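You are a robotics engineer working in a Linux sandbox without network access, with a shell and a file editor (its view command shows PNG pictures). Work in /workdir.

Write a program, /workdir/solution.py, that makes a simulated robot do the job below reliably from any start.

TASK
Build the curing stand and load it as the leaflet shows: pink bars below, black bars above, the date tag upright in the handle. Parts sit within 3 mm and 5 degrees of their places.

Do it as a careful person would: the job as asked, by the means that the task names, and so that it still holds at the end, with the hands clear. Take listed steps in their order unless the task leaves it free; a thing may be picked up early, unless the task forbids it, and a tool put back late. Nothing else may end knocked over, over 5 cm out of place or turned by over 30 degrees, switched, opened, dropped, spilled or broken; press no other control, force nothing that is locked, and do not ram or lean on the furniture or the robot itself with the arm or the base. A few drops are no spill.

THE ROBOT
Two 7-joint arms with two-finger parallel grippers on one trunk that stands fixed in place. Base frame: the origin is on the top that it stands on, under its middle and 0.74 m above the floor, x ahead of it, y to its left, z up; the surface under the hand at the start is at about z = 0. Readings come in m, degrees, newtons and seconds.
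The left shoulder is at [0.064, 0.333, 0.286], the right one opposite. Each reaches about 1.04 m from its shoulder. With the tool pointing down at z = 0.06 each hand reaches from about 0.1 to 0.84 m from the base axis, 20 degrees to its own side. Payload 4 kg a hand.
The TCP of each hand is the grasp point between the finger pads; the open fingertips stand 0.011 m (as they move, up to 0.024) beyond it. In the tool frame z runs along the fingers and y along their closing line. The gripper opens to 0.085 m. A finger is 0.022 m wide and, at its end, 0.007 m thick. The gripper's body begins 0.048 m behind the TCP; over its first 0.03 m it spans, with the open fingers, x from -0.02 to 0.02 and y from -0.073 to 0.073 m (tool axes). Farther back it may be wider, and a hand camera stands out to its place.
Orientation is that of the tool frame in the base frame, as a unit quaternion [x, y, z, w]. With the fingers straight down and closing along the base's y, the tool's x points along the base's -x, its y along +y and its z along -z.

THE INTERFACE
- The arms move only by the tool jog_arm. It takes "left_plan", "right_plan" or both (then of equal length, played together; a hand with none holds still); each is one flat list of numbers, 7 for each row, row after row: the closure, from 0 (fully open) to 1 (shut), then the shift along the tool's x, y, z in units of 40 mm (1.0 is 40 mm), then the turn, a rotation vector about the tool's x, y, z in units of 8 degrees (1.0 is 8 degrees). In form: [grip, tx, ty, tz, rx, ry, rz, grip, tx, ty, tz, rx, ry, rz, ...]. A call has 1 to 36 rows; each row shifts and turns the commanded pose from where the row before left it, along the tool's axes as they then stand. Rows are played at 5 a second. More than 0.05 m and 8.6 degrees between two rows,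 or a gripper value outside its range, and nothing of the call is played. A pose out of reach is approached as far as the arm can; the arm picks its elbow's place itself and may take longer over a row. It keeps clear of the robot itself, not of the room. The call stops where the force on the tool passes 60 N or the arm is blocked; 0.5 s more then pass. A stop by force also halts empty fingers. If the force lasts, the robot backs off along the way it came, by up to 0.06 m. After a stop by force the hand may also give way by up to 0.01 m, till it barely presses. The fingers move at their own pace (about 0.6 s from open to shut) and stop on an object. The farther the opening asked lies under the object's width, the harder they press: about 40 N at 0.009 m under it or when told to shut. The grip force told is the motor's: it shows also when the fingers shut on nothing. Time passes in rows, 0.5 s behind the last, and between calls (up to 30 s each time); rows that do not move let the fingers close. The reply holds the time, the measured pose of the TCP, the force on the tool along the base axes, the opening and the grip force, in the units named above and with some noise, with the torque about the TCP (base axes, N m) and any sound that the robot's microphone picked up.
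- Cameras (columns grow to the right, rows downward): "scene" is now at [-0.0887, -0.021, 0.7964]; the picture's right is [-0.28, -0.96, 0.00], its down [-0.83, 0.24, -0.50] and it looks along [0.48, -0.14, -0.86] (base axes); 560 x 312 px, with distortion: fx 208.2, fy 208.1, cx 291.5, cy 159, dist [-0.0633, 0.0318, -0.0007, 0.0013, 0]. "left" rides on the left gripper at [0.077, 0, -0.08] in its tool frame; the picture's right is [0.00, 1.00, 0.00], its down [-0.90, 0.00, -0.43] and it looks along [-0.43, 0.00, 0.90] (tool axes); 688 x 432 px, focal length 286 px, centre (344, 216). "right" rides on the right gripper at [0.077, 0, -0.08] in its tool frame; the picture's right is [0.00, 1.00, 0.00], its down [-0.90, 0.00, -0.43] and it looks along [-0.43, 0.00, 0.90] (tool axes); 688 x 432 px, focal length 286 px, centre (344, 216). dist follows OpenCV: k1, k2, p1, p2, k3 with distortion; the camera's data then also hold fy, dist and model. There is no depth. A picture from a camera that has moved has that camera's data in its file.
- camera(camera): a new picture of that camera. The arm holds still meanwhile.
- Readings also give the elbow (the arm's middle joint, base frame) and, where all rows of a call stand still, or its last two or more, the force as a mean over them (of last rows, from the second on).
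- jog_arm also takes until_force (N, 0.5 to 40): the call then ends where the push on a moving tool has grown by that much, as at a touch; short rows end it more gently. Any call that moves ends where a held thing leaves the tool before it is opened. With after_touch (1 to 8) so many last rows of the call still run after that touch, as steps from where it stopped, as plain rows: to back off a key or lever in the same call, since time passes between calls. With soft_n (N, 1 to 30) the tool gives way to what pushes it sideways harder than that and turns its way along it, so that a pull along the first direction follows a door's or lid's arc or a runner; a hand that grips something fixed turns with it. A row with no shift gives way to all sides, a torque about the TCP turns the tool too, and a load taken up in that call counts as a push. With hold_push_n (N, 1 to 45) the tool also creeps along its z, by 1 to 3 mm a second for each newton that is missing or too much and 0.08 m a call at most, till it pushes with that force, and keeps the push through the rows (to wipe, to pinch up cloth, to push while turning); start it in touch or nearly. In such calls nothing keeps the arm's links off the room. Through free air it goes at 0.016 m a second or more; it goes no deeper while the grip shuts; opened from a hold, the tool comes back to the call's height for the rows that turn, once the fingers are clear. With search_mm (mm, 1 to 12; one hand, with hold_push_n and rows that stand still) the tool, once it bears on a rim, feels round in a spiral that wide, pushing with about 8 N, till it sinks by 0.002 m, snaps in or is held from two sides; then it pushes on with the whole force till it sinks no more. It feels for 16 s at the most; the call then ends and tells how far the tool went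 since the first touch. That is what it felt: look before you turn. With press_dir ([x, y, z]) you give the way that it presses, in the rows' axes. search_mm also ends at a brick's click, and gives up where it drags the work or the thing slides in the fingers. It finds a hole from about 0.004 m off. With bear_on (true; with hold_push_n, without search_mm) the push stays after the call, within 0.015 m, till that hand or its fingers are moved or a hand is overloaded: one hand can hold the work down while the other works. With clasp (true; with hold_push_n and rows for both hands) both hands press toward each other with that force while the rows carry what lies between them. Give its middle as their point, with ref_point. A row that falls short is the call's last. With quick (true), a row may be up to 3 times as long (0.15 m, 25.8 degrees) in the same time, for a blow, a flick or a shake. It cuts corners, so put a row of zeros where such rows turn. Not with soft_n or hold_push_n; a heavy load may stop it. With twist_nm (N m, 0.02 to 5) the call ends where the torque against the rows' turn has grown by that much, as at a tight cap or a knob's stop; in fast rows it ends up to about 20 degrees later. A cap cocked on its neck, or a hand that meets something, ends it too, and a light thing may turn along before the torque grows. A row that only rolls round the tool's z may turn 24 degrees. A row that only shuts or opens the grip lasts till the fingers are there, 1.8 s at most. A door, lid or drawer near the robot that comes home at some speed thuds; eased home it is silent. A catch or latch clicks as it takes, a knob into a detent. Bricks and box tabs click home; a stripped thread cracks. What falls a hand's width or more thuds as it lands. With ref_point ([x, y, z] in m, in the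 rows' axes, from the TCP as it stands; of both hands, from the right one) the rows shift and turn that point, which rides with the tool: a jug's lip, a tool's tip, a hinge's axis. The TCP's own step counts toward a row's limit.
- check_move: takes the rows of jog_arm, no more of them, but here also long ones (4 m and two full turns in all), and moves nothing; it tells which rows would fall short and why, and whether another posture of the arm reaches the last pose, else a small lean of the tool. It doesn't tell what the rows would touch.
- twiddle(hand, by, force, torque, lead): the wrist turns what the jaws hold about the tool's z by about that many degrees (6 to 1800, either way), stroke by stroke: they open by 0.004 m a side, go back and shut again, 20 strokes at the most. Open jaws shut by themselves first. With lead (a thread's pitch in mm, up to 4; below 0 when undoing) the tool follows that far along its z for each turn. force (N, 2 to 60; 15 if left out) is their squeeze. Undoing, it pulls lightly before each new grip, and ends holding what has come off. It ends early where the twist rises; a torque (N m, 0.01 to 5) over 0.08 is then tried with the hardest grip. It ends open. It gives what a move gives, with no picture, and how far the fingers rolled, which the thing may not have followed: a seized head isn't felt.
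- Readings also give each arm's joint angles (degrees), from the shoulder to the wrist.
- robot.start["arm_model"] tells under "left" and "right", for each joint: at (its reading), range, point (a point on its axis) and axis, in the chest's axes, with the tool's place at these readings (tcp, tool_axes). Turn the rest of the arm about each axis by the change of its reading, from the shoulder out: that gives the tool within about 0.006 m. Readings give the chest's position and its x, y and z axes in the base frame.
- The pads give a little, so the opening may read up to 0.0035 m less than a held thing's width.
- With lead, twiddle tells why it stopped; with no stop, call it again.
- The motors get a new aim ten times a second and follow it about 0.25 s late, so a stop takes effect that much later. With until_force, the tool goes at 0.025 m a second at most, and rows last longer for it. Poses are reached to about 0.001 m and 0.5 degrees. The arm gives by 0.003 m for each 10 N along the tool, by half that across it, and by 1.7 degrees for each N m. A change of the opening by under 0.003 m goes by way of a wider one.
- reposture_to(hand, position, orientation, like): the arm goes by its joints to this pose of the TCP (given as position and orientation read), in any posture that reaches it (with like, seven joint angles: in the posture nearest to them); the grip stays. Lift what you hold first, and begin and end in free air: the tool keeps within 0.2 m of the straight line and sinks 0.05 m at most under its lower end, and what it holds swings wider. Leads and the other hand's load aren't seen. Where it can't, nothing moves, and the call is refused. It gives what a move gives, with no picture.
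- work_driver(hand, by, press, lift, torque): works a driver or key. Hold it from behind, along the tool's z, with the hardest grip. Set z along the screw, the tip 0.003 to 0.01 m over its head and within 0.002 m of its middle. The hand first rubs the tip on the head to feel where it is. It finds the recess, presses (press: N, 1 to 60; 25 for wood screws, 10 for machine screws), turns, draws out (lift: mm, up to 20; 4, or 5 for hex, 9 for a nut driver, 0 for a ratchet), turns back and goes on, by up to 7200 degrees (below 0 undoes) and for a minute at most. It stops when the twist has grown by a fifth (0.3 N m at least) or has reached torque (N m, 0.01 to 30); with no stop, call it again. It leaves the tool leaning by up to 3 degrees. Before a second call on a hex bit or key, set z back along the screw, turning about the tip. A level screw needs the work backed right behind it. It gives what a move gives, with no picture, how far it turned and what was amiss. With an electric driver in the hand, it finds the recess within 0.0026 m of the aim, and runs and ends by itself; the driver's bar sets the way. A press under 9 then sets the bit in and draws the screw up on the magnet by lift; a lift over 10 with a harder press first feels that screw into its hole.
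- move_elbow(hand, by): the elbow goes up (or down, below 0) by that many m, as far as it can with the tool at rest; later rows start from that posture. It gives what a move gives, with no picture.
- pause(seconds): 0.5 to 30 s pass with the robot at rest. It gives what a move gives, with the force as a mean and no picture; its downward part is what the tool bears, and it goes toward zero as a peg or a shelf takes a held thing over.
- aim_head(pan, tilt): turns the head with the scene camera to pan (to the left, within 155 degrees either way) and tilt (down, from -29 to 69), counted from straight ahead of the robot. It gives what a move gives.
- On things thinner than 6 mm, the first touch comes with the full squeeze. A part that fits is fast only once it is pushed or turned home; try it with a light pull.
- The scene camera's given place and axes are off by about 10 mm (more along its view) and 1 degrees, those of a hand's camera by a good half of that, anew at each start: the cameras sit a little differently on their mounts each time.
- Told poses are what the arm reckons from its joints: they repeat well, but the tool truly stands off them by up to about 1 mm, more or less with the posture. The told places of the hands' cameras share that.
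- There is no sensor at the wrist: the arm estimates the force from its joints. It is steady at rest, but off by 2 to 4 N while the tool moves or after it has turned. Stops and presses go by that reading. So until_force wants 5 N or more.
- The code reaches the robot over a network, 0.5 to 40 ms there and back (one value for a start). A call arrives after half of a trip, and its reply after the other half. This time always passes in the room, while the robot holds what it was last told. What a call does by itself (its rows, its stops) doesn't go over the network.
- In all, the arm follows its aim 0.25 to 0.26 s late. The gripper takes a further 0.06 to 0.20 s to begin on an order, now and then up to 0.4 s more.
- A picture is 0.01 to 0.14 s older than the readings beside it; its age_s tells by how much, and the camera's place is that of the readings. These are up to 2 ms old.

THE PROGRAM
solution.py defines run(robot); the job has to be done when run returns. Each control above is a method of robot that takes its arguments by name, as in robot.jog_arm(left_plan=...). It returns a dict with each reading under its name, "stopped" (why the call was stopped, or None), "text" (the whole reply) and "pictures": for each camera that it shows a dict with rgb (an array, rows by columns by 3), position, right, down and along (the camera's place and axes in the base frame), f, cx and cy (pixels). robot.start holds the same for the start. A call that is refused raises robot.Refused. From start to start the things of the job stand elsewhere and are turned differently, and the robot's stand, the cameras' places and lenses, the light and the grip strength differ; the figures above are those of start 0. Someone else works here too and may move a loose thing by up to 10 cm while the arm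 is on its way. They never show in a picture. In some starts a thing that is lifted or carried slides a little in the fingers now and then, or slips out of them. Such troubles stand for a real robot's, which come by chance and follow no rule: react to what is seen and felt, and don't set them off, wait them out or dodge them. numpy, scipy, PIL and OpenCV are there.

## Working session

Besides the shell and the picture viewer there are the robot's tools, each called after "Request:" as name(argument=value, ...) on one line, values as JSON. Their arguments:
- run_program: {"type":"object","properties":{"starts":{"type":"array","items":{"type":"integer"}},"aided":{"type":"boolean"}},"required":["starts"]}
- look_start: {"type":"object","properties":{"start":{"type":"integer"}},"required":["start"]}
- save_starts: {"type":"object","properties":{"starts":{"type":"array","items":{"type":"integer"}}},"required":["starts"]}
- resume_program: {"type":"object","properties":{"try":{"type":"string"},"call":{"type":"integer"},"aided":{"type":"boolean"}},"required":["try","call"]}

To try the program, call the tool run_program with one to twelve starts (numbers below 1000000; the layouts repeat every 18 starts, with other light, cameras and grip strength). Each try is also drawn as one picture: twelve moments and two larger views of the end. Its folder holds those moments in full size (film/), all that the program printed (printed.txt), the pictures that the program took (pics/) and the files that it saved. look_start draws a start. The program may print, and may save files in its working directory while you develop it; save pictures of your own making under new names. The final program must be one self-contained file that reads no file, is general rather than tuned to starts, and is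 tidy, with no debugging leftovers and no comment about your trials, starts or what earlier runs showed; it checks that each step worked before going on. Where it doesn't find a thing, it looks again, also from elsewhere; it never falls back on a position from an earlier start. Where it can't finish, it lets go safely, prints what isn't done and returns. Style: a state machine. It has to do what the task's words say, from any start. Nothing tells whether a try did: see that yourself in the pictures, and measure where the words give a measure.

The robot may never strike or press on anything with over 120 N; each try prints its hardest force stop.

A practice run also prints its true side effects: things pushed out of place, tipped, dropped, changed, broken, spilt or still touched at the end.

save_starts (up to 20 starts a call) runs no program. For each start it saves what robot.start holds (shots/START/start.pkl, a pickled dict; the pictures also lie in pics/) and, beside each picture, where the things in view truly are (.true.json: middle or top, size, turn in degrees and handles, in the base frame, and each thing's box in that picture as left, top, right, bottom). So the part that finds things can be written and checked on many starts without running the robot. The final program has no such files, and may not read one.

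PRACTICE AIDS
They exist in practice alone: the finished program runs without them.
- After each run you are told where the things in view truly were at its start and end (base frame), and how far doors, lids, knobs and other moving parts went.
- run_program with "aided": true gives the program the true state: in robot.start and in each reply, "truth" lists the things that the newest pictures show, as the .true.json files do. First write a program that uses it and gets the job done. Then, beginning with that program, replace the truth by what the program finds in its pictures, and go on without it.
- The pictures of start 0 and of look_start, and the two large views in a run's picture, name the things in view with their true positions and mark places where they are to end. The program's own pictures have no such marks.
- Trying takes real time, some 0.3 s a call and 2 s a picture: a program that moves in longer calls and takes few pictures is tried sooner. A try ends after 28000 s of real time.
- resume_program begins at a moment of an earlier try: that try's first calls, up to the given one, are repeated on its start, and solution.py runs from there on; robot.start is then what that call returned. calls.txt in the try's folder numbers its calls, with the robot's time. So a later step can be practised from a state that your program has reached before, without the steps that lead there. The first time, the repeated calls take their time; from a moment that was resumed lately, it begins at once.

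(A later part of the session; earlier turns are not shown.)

```bash
cd /workdir && cat src/06_arm.py src/07_plan.py
```

```text
# ------------------------------------------------------------------------------- the arms

PARKING = 60 * DEG
# Room to leave under a hand that travels, and on top of that for a part that may slide in the fingers.
HEADROOM, SLIDE_ROOM = 0.016, 0.030


class Relief:
    """A height map of everything that a hand has to stay out of."""

    CELL, LOW, SHAPE = 0.002, np.array([-0.3, -1.0]), (650, 1000)
    MARGINS = (0.002, 0.004, 0.006, 0.010, 0.016)

    def __init__(self, solids, headroom=HEADROOM):
        self.headroom, self.grown = headroom, {0: np.zeros(self.SHAPE, np.float32)}
        for corners in sorted(solids, key=lambda corners: corners[:, 2].max()):
            cells = np.round((corners[:, :2] - self.LOW) / self.CELL)[:, ::-1].astype(np.int32)
            cv2.fillConvexPoly(self.grown[0], cv2.convexHull(cells), float(corners[:, 2].max()))

    def height(self, points, margin=0.0):
        """The greatest height within `margin` of each point."""
        cells = round(margin / self.CELL)
        if cells not in self.grown:
            squares, cross = int(0.42 * cells + 0.2), cv2.getStructuringElement(cv2.MORPH_CROSS, (3, 3))
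            self.grown[cells] = cv2.dilate(cv2.dilate(self.grown[0], np.ones((2 * squares + 1,) * 2)), cross,
                                           iterations=cells - squares)
        return View.read(self.grown[cells], ((points[..., :2] - self.LOW) / self.CELL)[..., ::-1])

    def distance(self, points, level):
        """How far each point is from the nearest thing that stands higher than `level`."""
        cells = cv2.distanceTransform((self.grown[0] < level).astype(np.uint8), cv2.DIST_L2, 5)
        return self.CELL * View.read(cells, ((points[..., :2] - self.LOW) / self.CELL)[..., ::-1])

    def clear(self, points, margin, above=0.001):
        return (points[..., 2] - self.height(points, margin)).min(-1) >= above

    def rise(self, points, margin):
        """How far each set of points has to go up to travel safely."""
        return np.maximum((self.height(points, margin) - points[..., 2]).max(-1) + self.headroom, 0.0)

    def room(self, points):
        """The widest of the margins that each set of points keeps."""
        room, keeps = np.zeros(len(points)), np.ones(len(points), bool)
        for margin in self.MARGINS:
            keeps[keeps] = self.clear(points[keeps], margin)
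            room[keeps] = margin
        return room


class Arm:
    """One arm with its gripper and camera."""

    def __init__(self, robot, side, readings):
        self.robot, self.side, self.readings = robot, side, readings
        self.outward = 1 if side == "left" else -1
        model = robot.start["arm_model"][side]
        base, shoulder, _, elbow, _, wrist, _ = np.array(model["point"]) + readings["chest position"]
        self.shoulder = np.r_[base[:2], shoulder[2]]
        tcp = np.add(model["tcp"], readings["chest position"])
        self.links = norm(elbow - shoulder), norm(wrist - elbow), norm(tcp - wrist)
        self.aim = self.tool()
        self.closure = 0.0
        self.mount, self.picture = CAMERA_MOUNT, None

    def sense(self, name):
        return np.array(self.readings[f"{self.side}_{name}"], float)

    def tool(self):
        return make_pose(Rotation.from_quat(self.sense("orientation")).as_matrix(), self.sense("position"))

    def width(self):
        return float(self.sense("grip_width"))

    def look(self):
        picture = self.picture = self.robot.camera(camera=self.side)["pictures"][self.side]
        tool = make_pose((camera_pose(picture) @ inv(CAMERA_MOUNT))[:3, :3], self.sense("position"))
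        return View(picture, tool @ self.mount, tool, self.width())

    # kinematics, with the elbow up

    def posture(self, tools):
        """Joint angles for tool poses, each counted about its link's forward axis."""
        upper, fore, hand = self.links
        wrist = tools[..., :3, 3] - hand * tools[..., :3, 2] - self.shoulder
        azimuth = np.arctan2(wrist[..., 1], wrist[..., 0])
        bend = np.arccos(np.clip(((wrist ** 2).sum(-1) - upper ** 2 - fore ** 2) / (2 * upper * fore), -1, 1))
        lean = (np.arctan2(norm(wrist[..., :2], axis=-1), wrist[..., 2])
                - np.arctan2(fore * np.sin(bend), upper + fore * np.cos(bend)))
        forearm = Rotation.from_euler("ZY", np.stack([azimuth, lean + bend], -1)).as_matrix()
        rest = np.swapaxes(forearm, -1, -2) @ tools[..., :3, :3] @ np.diag([-1.0, -1.0, 1.0])
        return np.stack([azimuth, lean, 0 * lean, bend, np.arctan2(rest[..., 1, 2], rest[..., 0, 2]),
                         np.arccos(np.clip(rest[..., 2, 2], -1, 1)),
                         np.arctan2(rest[..., 2, 1], -rest[..., 2, 0])], -1)

    def slack(self, tools):
        """How far the joints stay from where they get into trouble; below 0 is out of reach."""
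        azimuth, lean, _, bend, swing, pitch, roll = np.moveaxis(self.posture(tools), -1, 0) / DEG
        return DEG * np.min([125 - np.abs(azimuth), 95 - lean, bend - 18, 143.5 - bend, 125 - np.abs(swing),
                             pitch - 14, 114 - pitch, 150 - np.abs(roll)], 0)

    def stiffness(self, tools):
        """Above 0 where the upper arm stands so upright that the elbow may wander off sideways."""
        return np.maximum(1 - self.posture(tools)[..., 1] / (12 * DEG), 0)

    def leaned(self, tool):
        """A camera station, swung outward about the ground under it till the upper arm leans forward."""
        ground = shift(*tool[:2, 3])
        axis = np.cross(UP, unit((tool[:3, 3] - self.shoulder) * (1, 1, 0)))
        tools = np.array([ground @ turn(*angle * axis) @ inv(ground) @ tool for angle in span(0, 24 * DEG, 3 * DEG)])
        return tools[np.argmin(self.stiffness(tools) + 10 * (self.slack(tools) < 0))]

    def forearm_points(self, tools):
        """Points along the underside of the forearm."""
        azimuth, lean = np.moveaxis(self.posture(tools)[..., :2], -1, 0)
        elbow = self.shoulder + self.links[0] * np.stack(
            [np.sin(lean) * np.cos(azimuth), np.sin(lean) * np.sin(azimuth), np.cos(lean)], -1)
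        wrist = tools[..., :3, 3] - self.links[2] * tools[..., :3, 2]
        return wrist[..., None, :] + np.linspace(0, 1, 12)[:, None] * (elbow - wrist)[..., None, :] - 0.06 * UP

    def polar(self, tool):
        """A tool pose as azimuth, radius and height about the shoulder, tilt and roll."""
        x, y = tool[:2, 3] - self.shoulder[:2]
        azimuth = np.arctan2(y, x)
        local = turn(z=-azimuth) @ tool
        axis = np.cross(-UP, local[:3, 2])
        tilt = unit(axis) * np.arctan2(norm(axis), -local[2, 2])
        return np.array([azimuth, np.hypot(x, y), tool[2, 3], *tilt[:2], heading(turn(*-tilt) @ local)])

    def from_polar(self, azimuth, radius, height, tilt_x, tilt_y, roll):
        return (shift(*self.shoulder[:2]) @ turn(z=azimuth) @ shift(radius, 0, height)
                @ turn(tilt_x, tilt_y) @ turn(z=roll) @ TOOL_DOWN)

    def route(self, start, goal, relief, points, margin):
        """Tool poses from above the start to above the goal, low and round tall things; or None."""
        first, last = self.polar(start), self.polar(goal)
        change = np.abs(last - first)
        count = int(max(change[0] * max(first[1], last[1]) / 0.02, change[1] / 0.02,
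                        (change[0] + norm(change[3:])) / (5 * DEG))) + 2
        shares = np.linspace(0, 1, count)
        ramps = 0.02 * np.maximum(np.abs(np.subtract.outer(range(count), range(count))) - 1, 0)
        routes, least_slack = [], min(self.slack(start), 0) - 2 * DEG
        for pull in (0.0, 0.06, -0.06, 0.12, -0.12, 0.2):
            knots = first + shares[:, None] * (last - first)
            knots[:, 1] -= pull * np.sin(np.pi * shares) * min(1.0, 2 * change[0])
            tools = np.array([self.from_polar(*knot) for knot in knots])
            needs = (knots[:, 2] + relief.rise(place(tools, points), margin) - ramps).max(1)
            heights = np.minimum(np.maximum.accumulate(needs), np.maximum.accumulate(needs[::-1])[::-1])
            for extra in (0.0, 0.05, 0.1):
                tools[:, 2, 3] = heights + extra
                if (heights.max() + extra < 0.5 and self.slack(tools).min() > least_slack
                        and relief.clear(self.forearm_points(tools), 0.05).all()):
                    over_tall = relief.height(tools[:, :3, 3], 0.04) > 0.105
                    cost = heights.mean() + extra + 0.3 * abs(pull) + 0.2 * self.stiffness(tools).mean() + 0.02 * over_tall.sum()
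                    routes.append((cost, list(tools)))
                    break
        return min(routes, key=lambda route: route[0])[1] if routes else None

    # motion

    def rows(self, legs, stride=0.04):
        """Rows of jog_arm along lists of poses, none longer than `stride`, with a halt after each."""
        rows, previous = [], self.aim
        for leg in legs:
            knots = [previous, *leg]
            costs = [max(np.divide(gap(a, b), (stride, 8 * DEG))) + 1e-9 for a, b in zip(knots, knots[1:])]
            marks = np.r_[0, np.cumsum(costs)]
            for mark in np.linspace(0, marks[-1], int(marks[-1]) + 2)[1:] if marks[-1] > 1e-4 else ():
                k = min(np.searchsorted(marks, mark), len(costs)) - 1
                pose = nudge(knots[k], min((mark - marks[k]) / costs[k], 1.0) * step_between(knots[k], knots[k + 1]))
                step = step_between(np.eye(4), inv(previous) @ pose)
                rows.append([self.closure, *step[:3] / 0.04, *step[3:] / (8 * DEG)])
                previous = pose
            rows += self.still(1)
        return rows

    def jog(self, rows, **options):
        """Play rows; returns why they were stopped, or None."""
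        for first in range(0, len(rows), 36):
            batch = rows[first:first + 36]
            reply = self.robot.jog_arm(**{f"{self.side}_plan": [float(v) for v in np.ravel(batch)]}, **options)
            self.readings.update(reply)
            if reply["stopped"]:
                self.aim = self.tool()
                return reply["stopped"]
            for row in np.array(batch):
                self.aim = self.aim @ shift(*0.04 * row[1:4]) @ turn(*8 * DEG * row[4:])
        return None

    def still(self, count=2):
        return [[self.closure, 0, 0, 0, 0, 0, 0]] * count

    def follow(self, *legs, stride=0.04):
        """Move along lists of poses through free air and make sure of having arrived."""
        goal = legs[-1][-1]
        for _ in range(3):
            stopped = self.jog(self.rows(legs, stride) + self.still(1))
            if stopped:
                raise Setback(f"the {self.side} arm was stopped: {stopped}")
            distance, angle = gap(self.tool(), goal)
            if distance < 0.003 and angle < 1.2 * DEG:
                return
            self.aim, legs = self.tool(), [[goal]]
        raise Setback(f"the {self.side} arm fell short by {1000 * distance:.0f} mm, {angle / DEG:.0f} degrees")

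    def lower(self, goal, stride, force, halts=(), slant=UP):
        """Go down a slant to a goal until the tool is pushed back; returns why it stopped, or None.

        At the halts, heights over the goal, the tool's offset from its aim is read and made up for.
        The arm ignores steps under a millimetre, so that trim goes with the next step down.
        """
        offsets = [step_between(self.aim, self.tool())]
        for height in (*halts, 0.0):
            end = nudge(shift(z=height) @ goal, -np.mean(offsets[-3:], 0))
            first = shift(*slant / slant[2] * max(self.aim[2, 3] - 0.002 - end[2, 3], 0.0)) @ end
            stopped = self.jog(self.rows([[first, end]], stride), until_force=force)
            if stopped:
                return stopped
            offsets.append(step_between(self.aim, self.tool()))
        return None

    def set_opening(self, opening):
        self.closure = float(np.clip(1 - opening / FULL_OPENING, 0, 1))
        self.jog(self.still(3))

    def reposture(self, tool):
        """Go to a tool pose by the joints, and end with the elbow up."""
        like = self.posture(tool) / DEG * np.array([-1, 1, 1, 1, 1, 1, 1])
        like[::2] *= self.outward
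        self.readings.update(self.robot.reposture_to(
            hand=self.side, position=tool[:3, 3].tolist(),
            orientation=Rotation.from_matrix(tool[:3, :3]).as_quat().tolist(), like=like.tolist()))
        self.aim = self.tool()

    def raise_elbow(self):
        """Undo the sideways drift of the elbow that comes with turning the hand."""
        _, lean, swivel = self.sense("joint angles")[:3]
        if abs(swivel) > 35 and lean > 12:
            self.readings.update(self.robot.move_elbow(hand=self.side, by=0.2))

    def tangled(self):
        """Whether the elbow has wandered so far that the arm no longer moves as planned."""
        _, lean, swivel = self.sense("joint angles")[:3]
        return lean < 0 or abs(swivel) > 60

    def withdraw(self):
        """Draw the hand back, high over the table, to where the arm can change its posture."""
        raised = self.aim = self.tool()
        raised = shift(z=max(0.33 - raised[2, 3], 0.0)) @ raised
        nearer = shift(x=min(0.42 - raised[0, 3], 0.0)) @ raised
        self.jog(self.rows([[raised, nearer, make_pose(raised[:3, :3], (0.38, 0.36 * self.outward, 0.38))]]))
        if self.tool()[2, 3] < 0.3:
            raise Setback(f"the {self.side} hand does not come up")

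    def home(self):
        return self.from_polar(PARKING * self.outward, 0.42, 0.33, 0, 0, 0)

    def partner_solids(self):
        """The space that the other arm takes up at home."""
        return carry(shift(self.shoulder[0], -self.shoulder[1]) @ turn(z=-PARKING * self.outward),
                     np.array([box((-0.06, -0.06, 0), (0.4, 0.06, 1.0)), box((0.33, -0.09, 0), (0.53, 0.09, 1.0))]))

    def airspace(self, world, carried=None):
        """What the hand travels above; a blanket covers parts that may have been moved."""
        slide = 0.0 if carried is None else SLIDE_ROOM
        blanket = box((TABLE_X[0], TABLE_Y[0], 0), (TABLE_X[1], TABLE_Y[1], (0.15 if world.lost() else 0.095) - slide))
        return Relief([*world.solids([carried]), *self.partner_solids(), place(world.site, blanket)], HEADROOM + slide)


# ------------------------------------------------------------------------------- planning

@dataclass(eq=False)
class Move:
    """One arm takes a part at `start` with a grasp and puts it into a seat."""
    cost: float
    part: Part
    arm: Arm
    grasp: Grasp
    start: np.ndarray
    seat: Seat = None


def cheapest_first(moves):
    return sorted(filter(None, moves), key=lambda move: move.cost)


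def tight_opening(grasp):
    return round(min(grasp.width + 0.008, FULL_OPENING), 4)


def way_out(tools):
    """The steepest direction in which open fingers can leave a part without brushing it."""
    closing = tools[..., :3, 1]
    return unit(UP - closing[..., 2:] * closing)


def awkwardness(arm, tools, grasp, relief, doubt=1.0):
    """For each tool pose, a cost for little room and strained joints; infinite if it won't do."""
    slack = np.minimum(arm.slack(tools), arm.slack(shift(z=0.08) @ tools))
    costs = np.where((slack > 0) & (tools[:, 2, 2] < 0.02), 1.5 * np.exp(-np.abs(slack) / (5 * DEG)), np.inf)
    fine = np.isfinite(costs)
    if fine.any():
        tools, opening = tools[fine], tight_opening(grasp)
        room = relief.room(hand_in_place(tools, opening))
        room *= relief.clear(place(tools, skin(finger_solids(grasp.width)[0], 0.02)), 0, 0.0005)
        room *= relief.clear(arm.forearm_points(tools), 0.05)
        costs[fine] += np.where(room > 0, doubt * np.interp(room, relief.MARGINS, (4, 1.4, 0.6, 0.2, 0)), np.inf)
        costs[fine] += 7 * np.maximum(norm(tools[:, :2, 3] - arm.shoulder[:2], axis=1) - 0.52, 0)
        costs[fine] += 0.25 * arm.stiffness(shift(z=0.1) @ tools)
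    return costs


class Planner:
    """Chooses arm, grasp and seat for one part, by way of a spot to regrasp it if need be."""

    def __init__(self, world, arms, part, failures):
        self.world, self.arms, self.part, self.shape, self.failures = world, arms, part, part.shape, failures
        self.solids = world.solids([part])
        self.reliefs = {arm: Relief(self.solids + arm.partner_solids()) for arm in arms}
        self.airspaces = {arm: (arm.airspace(world), arm.airspace(world, part)) for arm in arms}

    def picks(self, pose):
        """The ways to take the part at a pose, one for each arm and grasp, cheapest first."""
        if self.shape is POST and abs(pose[2, 2]) < 0.95:
            level = unit(np.cross(UP, pose[:3, 2]))
            pose = make_pose(np.c_[np.cross(level, pose[:3, 2]), level, pose[:3, 2]], pose[:3, 3])
        starts, moves = pose @ np.array(self.shape.symmetries), []
        burden = 40 * overlap(place(shift(z=0.02) @ pose, self.shape.points), self.solids)
        for arm, grasp in product(self.arms, self.shape.grasps):
            tools = starts @ grasp.tool
            tilts = np.abs(tools[:, 2, 1])
            costs = np.where(tilts < 0.8, awkwardness(arm, tools, grasp, self.reliefs[arm]) + 10 * tilts ** 2, np.inf)
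            for _ in range(2 if tilts[costs.argmin()] > 0.1 else 0):
                tools[:, :3, 3] += 0.025 * way_out(tools)
                costs[np.isinf(awkwardness(arm, tools, grasp, self.reliefs[arm]))] = np.inf
            if np.isfinite(costs.min()):
                cost = costs.min() + burden + grasp.cost + 1.5 * self.failures[self.part, arm, grasp]
                moves.append(Move(cost, self.part, arm, grasp, starts[costs.argmin()]))
        return cheapest_first(moves)

    def deliveries(self, picks, seats):
        """The moves from the picks to the seats that the hand has room for, cheapest first."""
        goals, moves = np.reshape([seat.pose for seat in seats], (-1, 4, 4)), []
        risks = 4 * self.world.brink(goals[:, :3, 3])
        for pick in picks if seats else ():
            costs = awkwardness(pick.arm, goals @ pick.grasp.tool, pick.grasp, self.reliefs[pick.arm],
                                0.15 if seats[0].depth else 1.0)
            moves += [replace(pick, cost=pick.cost + costs[k] + risks[k], seat=seats[k]) for k in np.nonzero(np.isfinite(costs))[0]]
        return cheapest_first(moves)

    def passable(self, move):
        """Whether the arm has a way to the part, and with the part to the seat."""
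        arm, tool, (empty, laden) = move.arm, move.grasp.tool, self.airspaces[move.arm]
        load = full_hand(self.shape, move.grasp.width, inv(tool))
        return bool(arm.route(move.start @ tool, move.seat.pose @ tool, laden, load, 0.004)
                    and arm.route(arm.aim, move.start @ tool, empty, empty_hand(), 0.004))

    def first_passable(self, moves):
        return next(filter(self.passable, moves[:40]), None)

    def blindness(self, move):
        """The share of the part that other things hide from the camera just before it goes in."""
        raised = shift(z=move.seat.depth + 0.008) @ move.seat.pose
        eye = (raised @ move.grasp.tool @ CAMERA_MOUNT)[:3, 3]
        return hidden(eye, place(raised, self.shape.points[::5]), self.solids).mean()

    def variants(self, seats):
        """The seats that nothing lies on, in every way round that keeps the part's top up."""
        relief = Relief(self.solids)
        return [Seat(seat.shape, seat.host, seat.offset @ symmetry, seat.depth) for seat in seats
                if relief.clear(place(shift(z=seat.depth + 0.003) @ seat.pose, self.shape.points), 0)
                for symmetry in self.shape.symmetries if symmetry[2, 2] > 0]

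    def spots(self, rest):
        """Seats on open, even ground, for the part in one of its resting poses."""
        world, relief = self.world, Relief(self.solids)
        local = grid(span(-0.32, 0.08, 0.02), span(-0.52, 0.52, 0.02))
        off_edge = (np.abs(local - BOARD_MIDDLE) - BOARD_HALF).max(1)
        radius = norm(place(rest, self.shape.points)[:, :2], axis=1).max()
        points = place(world.site, np.c_[local, BOARD_TOP * (off_edge < 0)])
        room = relief.distance(points, BOARD_TOP + 0.002) - radius
        reach = np.min([np.abs(norm(points[:, :2] - arm.shoulder[:2], axis=1) - 0.42) for arm in self.arms], 0)
        usable = (np.abs(off_edge) > radius) & (room > 0.012) & (points[:, 0] > 0.13)
        merit = np.where(usable, np.minimum(room, 0.07) - 0.25 * reach - 0.05 * world.brink(points), -np.inf)
        seats = []
        for _ in range(10):
            if np.isfinite(merit.max()):
                point = points[merit.argmax()]
                merit[norm(points - point, axis=1) < 0.09] = -np.inf
                seats += [Seat(self.shape, world.lower, inv(world.lower.pose) @ shift(*point) @ turn(z=yaw) @ rest, 0.0)
                          for yaw in np.arange(12) * np.pi / 6]
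        return seats

    def plan(self, pose, seats, stages=0):
        """The first move on the way to one of the seats, with so many regrasps; or None."""
        picks = self.picks(pose)
        if stages == 0:
            moves = self.deliveries([pick for pick in picks if pick.grasp.lean < self.shape.steepest][:24], seats)
            return self.first_passable(cheapest_first(
                replace(move, cost=move.cost + 3 * self.blindness(move)) for move in moves[:60]))
        moves = cheapest_first(move for stations in self.stations(upright=stages == 1)
                               for move in self.deliveries(picks, stations))
        tried, plans = Counter(), []
        for move in moves:
            attitude = tuple(np.round(move.seat.pose[:3, :3], 1).ravel())
            if len(plans) < 4 and tried[attitude] < 2 and not tried[move.seat] and not tried[attitude, move.arm, move.grasp]:
                tried[attitude, move.arm, move.grasp] += 1
                if self.passable(move):
                    tried.update([attitude, move.seat])
                    onward = next(filter(None, (self.plan(move.seat.pose, seats, more) for more in range(stages))), None)
                    plans += [replace(move, cost=move.cost + onward.cost)] if onward else []
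        return cheapest_first(plans)[0] if plans else None

    def aside(self, picks, poses, distance):
        """The cheapest move that sets the part down at a distance from some poses; or None."""
        for seats in self.stations(upright=True) + self.stations(upright=False):
            seats = [seat for seat in seats if all(gap(seat.pose, pose)[0] > distance for pose in poses)]
            move = self.first_passable(self.deliveries(picks, seats))
            if move:
                return move
        return None

    def stations(self, upright):
        """Groups of places where the part can be let go of and taken anew."""
        racks = self.variants([rack for rack in self.world.racks if rack.shape is self.shape])
        first, last = self.shape.rests[0][2][0], self.shape.rests[-1][2][0]
        if upright:
            return [racks if self.shape in (POST, TAG) else self.spots(first)]
        return [self.spots(last), self.spots(last @ turn(z=np.pi))]
```

```bash
cd /workdir && cat src/08_job.py
```

```text
# ------------------------------------------------------------------------------- the job

class State(Enum):
    PREPARE = auto()
    SURVEY = auto()
    SEARCH = auto()
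    EXAMINE = auto()
    CHOOSE = auto()
    MAKE_ROOM = auto()
    APPROACH = auto()
    GRASP = auto()
    CARRY = auto()
    ALIGN = auto()
    INSERT = auto()
    RELEASE = auto()
    CHECK = auto()
    INSPECT = auto()
    RECOVER = auto()
    REROUTE = auto()
    FINISH = auto()
    DONE = auto()


# Camera stations of the left arm in the site frame: x, y, z and heading; the right arm mirrors them.
OVERVIEWS = ((-0.06, 0.52, 0.36, 45), (0.07, 0.38, 0.36, 0), (-0.02, 0.30, 0.36, -90), (-0.12, 0.20, 0.36, 0))
CLOSE_UPS = ((-0.01, 0.0, 0.20, 0), (-0.03, 0.01, 0.20, -90), (-0.03, 0.04, 0.20, 70))
# How far under a part's width the fingers are told to close, and how far an arm gives outward as it pushes down.
SQUEEZE, SPLAY = 0.011, 0.0004
# Where to feel for an opening that a part has missed, along and across the fingers.
FEELERS = ((0, 0), (0, 0), (-0.0011, 0), (0.0011, 0), (0, 0.001), (0, -0.001), (-0.0024, 0), (0.0024, 0))
MOST_SETBACKS, FEW_SEARCHES, MOST_SEARCHES = 30, 3, 12


class Job:
    """The state machine.  Each state is a method that returns the next state."""

    def __init__(self, robot):
        self.robot, self.readings = robot, dict(robot.start)
        self.arms = [Arm(robot, side, self.readings) for side in ("left", "right")]
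        self.arm = self.world = self.part = self.move = self.held = self.goal = None
        self.failures, self.wanted, self.views = Counter(), [], []
        self.setbacks = self.searches = self.misses = self.reroutes = 0
        self.surveyed = False

    def run(self, state=State.PREPARE):
        while state is not State.DONE:
            try:
                state = getattr(self, state.name.lower())()
            except (Setback, self.robot.Refused) as setback:
                print(f"{state.name.lower()}: {setback}")
                self.setbacks += 1
                if state is State.FINISH:
                    return
                state = State.RECOVER if self.setbacks < MOST_SETBACKS else State.FINISH

    # moving about

    def airspace(self):
        return self.arm.airspace(self.world, None if self.held is None else self.part)

    def load(self):
        return empty_hand() if self.held is None else full_hand(self.part.shape, self.move.grasp.width, self.held)

    def above(self, tool, relief, margin):
        """The lowest pose at or straight above a tool pose that is clear of the relief."""
        return shift(z=relief.rise(place(tool, self.load()), margin)) @ tool

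    def way(self, goal):
        """Legs that lead straight up, across to above the goal, and down as far as the air is surely free."""
        relief = self.airspace()
        for margin in (0.016, 0.008, 0.002):
            across = self.arm.route(self.arm.aim, goal, relief, self.load(), margin)
            if across:
                return across[:1], across[1:], [self.above(goal, relief, margin)]
        return None

    def travel(self, goal):
        legs = self.way(goal)
        if not legs:
            raise Setback(f"the {self.arm.side} arm finds no way")
        self.arm.follow(*legs)
        self.arm.raise_elbow()
        self.mind_grip()

    def park(self):
        self.travel(self.arm.home())
        if self.arm.tangled():
            self.arm.reposture(self.arm.home())

    def use(self, arm):
        """Park the working arm unless it is this one."""
        if self.arm not in (None, arm):
            self.park()
        self.arm = arm

    def gripping(self):
        width = self.move.grasp.width
        return abs(self.arm.width() - width) < min(0.005, 0.6 * width)

    def mind_grip(self):
        if self.held is not None and not self.gripping():
            raise Setback(f"the {self.part.shape.name} has slipped out of the fingers")

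    # looking

    def look_from(self, stations, sway=0.0, lift=0.0):
        """Pictures from stations in the site frame, all turned by `sway` and raised by `lift`."""
        side = self.arm.outward
        return self.look_with([self.world.site @ shift(x, side * y, z + lift) @ turn(z=side * yaw * DEG + sway) @ TOOL_DOWN
                               for x, y, z, yaw in stations])

    def look_around(self, point, height, sway=0.0):
        """Pictures of a point from three sides, with the tool at a height over the table."""
        azimuth, radius = self.arm.polar(shift(*point) @ TOOL_DOWN)[:2]
        azimuth, radius = np.clip(azimuth, -100 * DEG, 100 * DEG), np.clip(radius, 0.25, 0.58)
        return self.look_with([self.arm.from_polar(azimuth, radius, height, 0, 0, roll + sway) for roll in (-1.8, 0, 1.8)])

    def handiest(self, point):
        """The arms, the one that is better placed for a point first."""
        return sorted(self.arms, key=lambda arm: abs(norm(arm.shoulder[:2] - point[:2]) - 0.38) + 0.1 * (arm is not self.arm))

    def look_with(self, tools):
        """Pictures with the tool at those of the poses that the arm can get to."""
        views = []
        for tool in map(self.arm.leaned, tools):
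            if self.way(tool):
                self.travel(tool)
                views.append(self.arm.look())
        return views

    def look_at(self, tool, pose):
        """A picture of the part at a pose, with open fingers, from above and behind a grasp."""
        arm, relief, solids = self.arm, self.airspace(), self.world.screens(self.part)

        def merit(station):
            view = View(arm.picture, station @ arm.mount, station)
            return (min(visible_share(self.part.shape, pose, view, solids), 0.8) - 2 * norm(station[:3, 3] - tool[:3, 3])
                    - (arm.slack(station) < 0) - 5 * (self.way(station) is None))

        self.travel(max((self.above(shift(z=0.045) @ tool @ shift(z=-back), relief, 0.002)
                         for back in (0, 0.04, 0.08, 0.12)), key=merit))
        if arm.closure:
            arm.set_opening(FULL_OPENING)
        return arm.look()

    def measure_host(self, view, pose):
        """Measure the deck of the present seat anew, beside the part at a pose."""
        host = self.move.seat.host
        solids = self.world.screens(host, [self.part]) + carry(pose, self.part.shape.solids)
        found = fit(host.shape, host.pose, DECK_PLAY, [view], solids)
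        if found.support > SURE and found.count > 40:
            host.pose = found.pose

    def measure_held(self, view):
        """Measure how the part sits in the fingers; returns whether it shows well enough."""
        shape, solids = self.part.shape, self.world.screens(self.part)

        def best_from(guesses, **options):
            return best_of(fit(shape, view.tool @ held, IN_HAND, [view], solids, view.tool[:3, :3], **options)
                           for held in guesses)

        found = best_from([self.held, inv(self.move.grasp.tool)], scales=())
        slides = [shift(x, 0, z) @ turn(y=tilt) @ self.held
                  for x, z, tilt in product((-0.008, 0.008), (-0.002, 0.01), (-0.15, 0, 0.15))]
        slid = best_from([self.held] + (slides if found.support < SURE else []))
        if slid.support > max(SURE, found.support + 0.07):
            found = slid
        if found.support > DOUBTFUL:
            self.held = inv(view.tool) @ found.pose
        return found.support > DOUBTFUL or found.count < 25

    def sight(self):
        """The tool pose that seats the held part, from one picture of both the part and the deck."""
        view = self.arm.look()
        self.measure_held(view)
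        self.measure_host(view, view.tool @ self.held)
        return self.move.seat.pose @ inv(self.held)

    def adopt(self, moves):
        """Take on the cheapest of the moves that exist; returns whether there was one."""
        self.move = min(filter(None, moves), key=lambda move: move.cost + 0.7 * (move.arm is not self.arm), default=None)
        self.part = self.move.part if self.move else self.part
        return self.move is not None

    # states

    def prepare(self):
        for arm in self.arms:
            arm.withdraw()
        for arm in self.arms:
            arm.reposture(arm.home())
        for pan, tilt in ((0, 62), (20, 55), (-20, 55)):
            self.robot.aim_head(pan=pan, tilt=tilt)
            picture = self.robot.camera(camera="scene")["pictures"]["scene"]
            score, site = find_site(View(picture, camera_pose(picture)))
            if score > 0.7:
                self.world = World(site)
                return State.SURVEY
        raise Setback("the board with the lower deck is not in sight")

    def survey(self):
        views = []
        for arm in self.arms:
            self.use(arm)
            sway = 0.3 * np.sin(2 * self.setbacks)
            overviews, close_ups = self.look_from(OVERVIEWS, sway), self.look_from(CLOSE_UPS, sway)
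            arm.mount, site = calibrate(close_ups + overviews, self.world.site)
            views += [view.remounted(arm.mount) for view in overviews + close_ups]
            self.world = World(site, views)
        self.world.locate(views)
        self.surveyed = True
        return State.CHOOSE

    def search(self):
        """Look for the lost parts: where the first was last seen, then over both halves of the table."""
        world, (lap, stage) = self.world, divmod(self.searches, 3)
        spot, sway = world.lost()[0].pose[:3, 3], 0.6 * np.sin(2 * lap)
        self.searches += 1
        if stage == 0:
            self.use(self.handiest(spot)[0])
            self.views, seen = [], self.look_around(spot, 0.25, sway)
        else:
            self.use(self.handiest(spot)[0] if stage == 1 else next(arm for arm in self.arms if arm is not self.arm))
            seen = self.look_from(OVERVIEWS, sway)
        self.views += seen
        world.refresh(seen, world.known())
        if self.views:
            world.locate(self.views)
        return State.EXAMINE if world.lost() and self.views else State.CHOOSE

    def examine(self):
        """Take a close look wherever the pictures hint at a lost part that has tumbled."""
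        world = self.world
        for shape in [part.shape for part in world.lost()]:
            pose = world.suspect(shape, self.views)
            if pose is not None:
                world.examined.append(pose)
                self.use(self.handiest(pose[:3, 3])[0])
                views = self.look_around(pose[:3, 3], pose[2, 3] + 0.14, 0.3)
                found = world.weigh(shape, pose @ np.array(shape.lookalikes), TUMBLED, views)
                if found.support > SURE:
                    world.recognise(shape, found)
                world.refresh(views, world.known())
                self.views += views
        return State.CHOOSE

    def choose(self):
        world, self.move = self.world, None
        seats = world.next_seats()
        if not seats:
            return State.FINISH
        loose = [part for part in world.known() if part.shape is seats[0].shape and not part.seat]
        if world.lost() and self.searches < (FEW_SEARCHES if loose else MOST_SEARCHES):
            return State.SEARCH
        planners = [Planner(world, self.arms, part, self.failures) for part in loose]
        for stages in range(3):
            if self.adopt(planner.plan(planner.part.pose, planner.variants(seats), stages) for planner in planners):
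                return State.APPROACH
        if not loose:
            print(f"a {seats[0].shape.name} is nowhere to be seen")
            return State.FINISH
        self.wanted = [part.pose for part in loose] + [seat.pose for seat in seats]
        return State.MAKE_ROOM

    def make_room(self):
        """Set aside the loose part that is nearest to a part or a seat that cannot be reached."""
        world = self.world

        def nearness(part):
            return min((gap(part.pose, pose)[0] for pose in self.wanted if pose is not part.pose), default=np.inf)

        for part in sorted(world.known(), key=nearness):
            if not part.seat and nearness(part) < 0.2 and self.failures[part, State.MAKE_ROOM] < 2:
                self.failures[part, State.MAKE_ROOM] += 1
                planner = Planner(world, self.arms, part, self.failures)
                if self.adopt([planner.aside(planner.picks(part.pose), self.wanted, 0.15)]):
                    return State.APPROACH
        print(f"found no way to take a {world.next_seats()[0].shape.name} to its place")
        return State.FINISH

    def approach(self):
        world, part, move = self.world, self.part, self.move
        self.use(move.arm)
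        view = self.look_at(move.start @ move.grasp.tool, move.start)
        found = measure(part.shape, [move.start], CLOSE, [view], world.screens(part))
        if found.support < SURE:
            raise Setback(f"the {part.shape.name} is not where it was")
        distance, angle = gap(move.start, found.pose)
        part.pose = move.start = found.pose
        world.refresh([view], [other for other in world.known([part]) if not other.seat])
        if world.lost() and self.searches < FEW_SEARCHES or distance > 0.004 or angle > 4 * DEG:
            return State.CHOOSE
        return State.GRASP

    def grasp(self):
        arm, part, move = self.arm, self.part, self.move
        tool, relief = move.start @ move.grasp.tool, Relief(self.world.solids([part]))
        opening = max((round(min(tight_opening(move.grasp) + extra, FULL_OPENING), 4) for extra in (0, 0.004, 0.008, 0.014)),
                      key=lambda width: min(relief.room(hand_in_place(tool[None], width))[0], 0.006) + 0.3 * width)
        tips, slant = place(tool, np.vstack(finger_solids(opening)))[:, 2].min(), way_out(tool)
        depth = max(place(move.start, part.shape.points)[:, 2].max() - tips, 0.0) + 0.008
        entry = shift(*slant * depth / slant[2]) @ tool
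        self.travel(entry)
        arm.set_opening(opening)
        arm.follow([entry], stride=0.02)
        if arm.lower(tool, 0.005, 12, slant=slant):
            raise Setback(f"the fingers met something on their way to the {part.shape.name}")
        arm.set_opening(move.grasp.width - SQUEEZE)
        self.held, part.seat, self.reroutes = inv(move.grasp.tool), None, 0
        if not self.gripping() or not (self.measure_held(arm.look()) or self.failures[part] > 1):
            arm.set_opening(opening)
            raise Setback(f"the fingers did not get hold of the {part.shape.name}")
        arm.follow([shift(z=0.03) @ arm.aim], stride=0.008)
        self.mind_grip()
        return State.CARRY

    def carry(self):
        seat = self.move.seat
        self.travel(shift(z=seat.depth + 0.025) @ seat.pose @ inv(self.held))
        self.misses = 0
        return State.ALIGN

    def align(self):
        arm, seat = self.arm, self.move.seat
        goal = self.sight()
        if not np.isfinite(awkwardness(arm, goal[None], self.move.grasp, Relief(self.world.solids([self.part])))[0]):
            raise Setback(f"the {self.part.shape.name} has slid too far in the fingers")
        near = shift(z=seat.depth + 0.012) @ goal
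        arm.follow([make_pose(near[:3, :3], np.r_[near[:2, 3], arm.aim[2, 3]])], [near], stride=0.02)
        self.mind_grip()
        goal = self.sight()
        along, across = FEELERS[self.misses]
        inward = unit((arm.shoulder - goal[:3, 3]) * (1, 1, 0))
        self.goal = shift(*along * np.cross(goal[:3, 1], UP) + across * goal[:3, 1] + SPLAY * inward) @ goal
        return State.INSERT

    def insert(self):
        arm, seat, push = self.arm, self.move.seat, self.part.shape.push
        beyond = 0.002 + 0.0003 * push
        halts = beyond + seat.depth + np.array([0.008, 0.005, 0.002] if seat.depth else [0.005])
        arm.lower(shift(z=-beyond) @ self.goal, 0.0025, push, halts)
        self.mind_grip()
        if arm.tool()[2, 3] - self.goal[2, 3] < 0.003:
            view = arm.look()
            self.measure_held(view)
            if not seat.depth or seat.holds(view.tool @ self.held, within=0.005):
                return State.RELEASE
        arm.follow([shift(z=seat.depth + 0.02) @ self.goal], stride=0.008)
        self.misses += 1
        if self.misses == (len(FEELERS) if seat.depth else 2):
            raise Setback(f"the {self.part.shape.name} does not go into its place")
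        return State.ALIGN

    def release(self):
        arm, part, move = self.arm, self.part, self.move
        arm.set_opening(tight_opening(move.grasp))
        self.held, part.pose = None, move.seat.pose
        arm.follow([shift(z=0.04) @ arm.aim], stride=0.01)
        return State.CHECK

    def check(self):
        world, part = self.world, self.part
        view = self.look_at(part.pose @ self.move.grasp.tool, part.pose)
        self.measure_host(view, part.pose)
        found = measure(part.shape, [self.move.seat.pose], CLOSE, [view], world.screens(part))
        if found.support < SURE:
            raise Setback(f"the {part.shape.name} is not where it was put")
        world.settle(part, found.pose)
        world.refresh([view], world.known([part]))
        self.searches = 0
        more_to_come = any(seat.shape is part.shape for seat in world.empty_seats())
        return State.CHOOSE if more_to_come and (part.seat or not self.move.seat.depth) else State.INSPECT

    def inspect(self):
        """Look the stand over from several sides; what does not sit right is put in anew."""
        self.move = None
        self.world.audit(self.look_from(CLOSE_UPS, lift=0.11 if self.world.upper.pose[2, 3] > POST_BODY else 0.02))
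        return State.CHOOSE

    def recover(self):
        if self.world is None:
            return State.PREPARE
        arm, part, move = self.arm, self.part, self.move
        if move:
            self.failures.update([part, (part, move.arm, move.grasp)])
            if self.held is not None and not self.gripping():
                part.pose, self.held = arm.tool() @ self.held, None
            if self.held is None:
                part.lost, part.seat, self.move, self.searches = True, None, None, 0
        arm.aim = arm.tool()
        arm.follow([self.above(arm.aim, self.airspace(), 0.002)], stride=0.02)
        if arm.tangled():
            arm.withdraw()
            arm.reposture(arm.home())
        if self.held is not None:
            return State.REROUTE
        arm.set_opening(FULL_OPENING)
        return State.CHOOSE if self.surveyed else State.SURVEY

    def reroute(self):
        """Find another place for the part in the hand: a seat at first, then somewhere to take it anew."""
        world, part, move = self.world, self.part, self.move
        self.reroutes += 1
        planner = Planner(world, self.arms, part, self.failures)
        grasp = replace(move.grasp, tool=inv(self.held))
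        picks, seats = [replace(move, grasp=grasp, start=move.arm.aim @ self.held)], world.next_seats()
        if self.reroutes == 1 and part.shape is seats[0].shape and grasp.lean < part.shape.steepest:
            others = [seat for seat in planner.variants(seats) if gap(seat.pose, move.seat.pose)[0] > 0.03]
            self.move = planner.first_passable(planner.deliveries(picks, others)) or move
        if self.move is move and self.reroutes < 4:
            self.move = planner.aside(picks, [move.seat.pose], 0.03) or move
        if self.move is not move:
            return State.CARRY
        self.put_down()
        raise Setback(f"had to put the {part.shape.name} down")

    def put_down(self):
        """Lower the held part onto open ground, or else where the hand is, and let go of it."""
        arm, part = self.arm, self.part
        spots = Planner(self.world, self.arms, part, self.failures).spots(part.shape.rests[-1][2][0])[::12]
        for spot in sorted(spots, key=lambda spot: norm(spot.pose[:3, 3] - arm.aim[:3, 3])):
            goal = shift(*(spot.pose - arm.aim @ self.held)[:2, 3]) @ arm.aim
            if self.way(goal):
                self.travel(goal)
                break
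        arm.lower(shift(z=-0.005 - place(arm.aim, self.load())[:, 2].min()) @ arm.aim, 0.004, 8)
        arm.set_opening(tight_opening(self.move.grasp))

    def finish(self):
        if self.held is not None and self.gripping():
            self.put_down()
        self.held = None
        missing = Counter(seat.shape.name for seat in self.world.empty_seats()) if self.world else {}
        print("not in place: " + ", ".join(f"{count} x {name}" for name, count in missing.items()) if missing else "done")
        if self.arm:
            self.park()
        return State.DONE


def run(robot):
    Job(robot).run()
```

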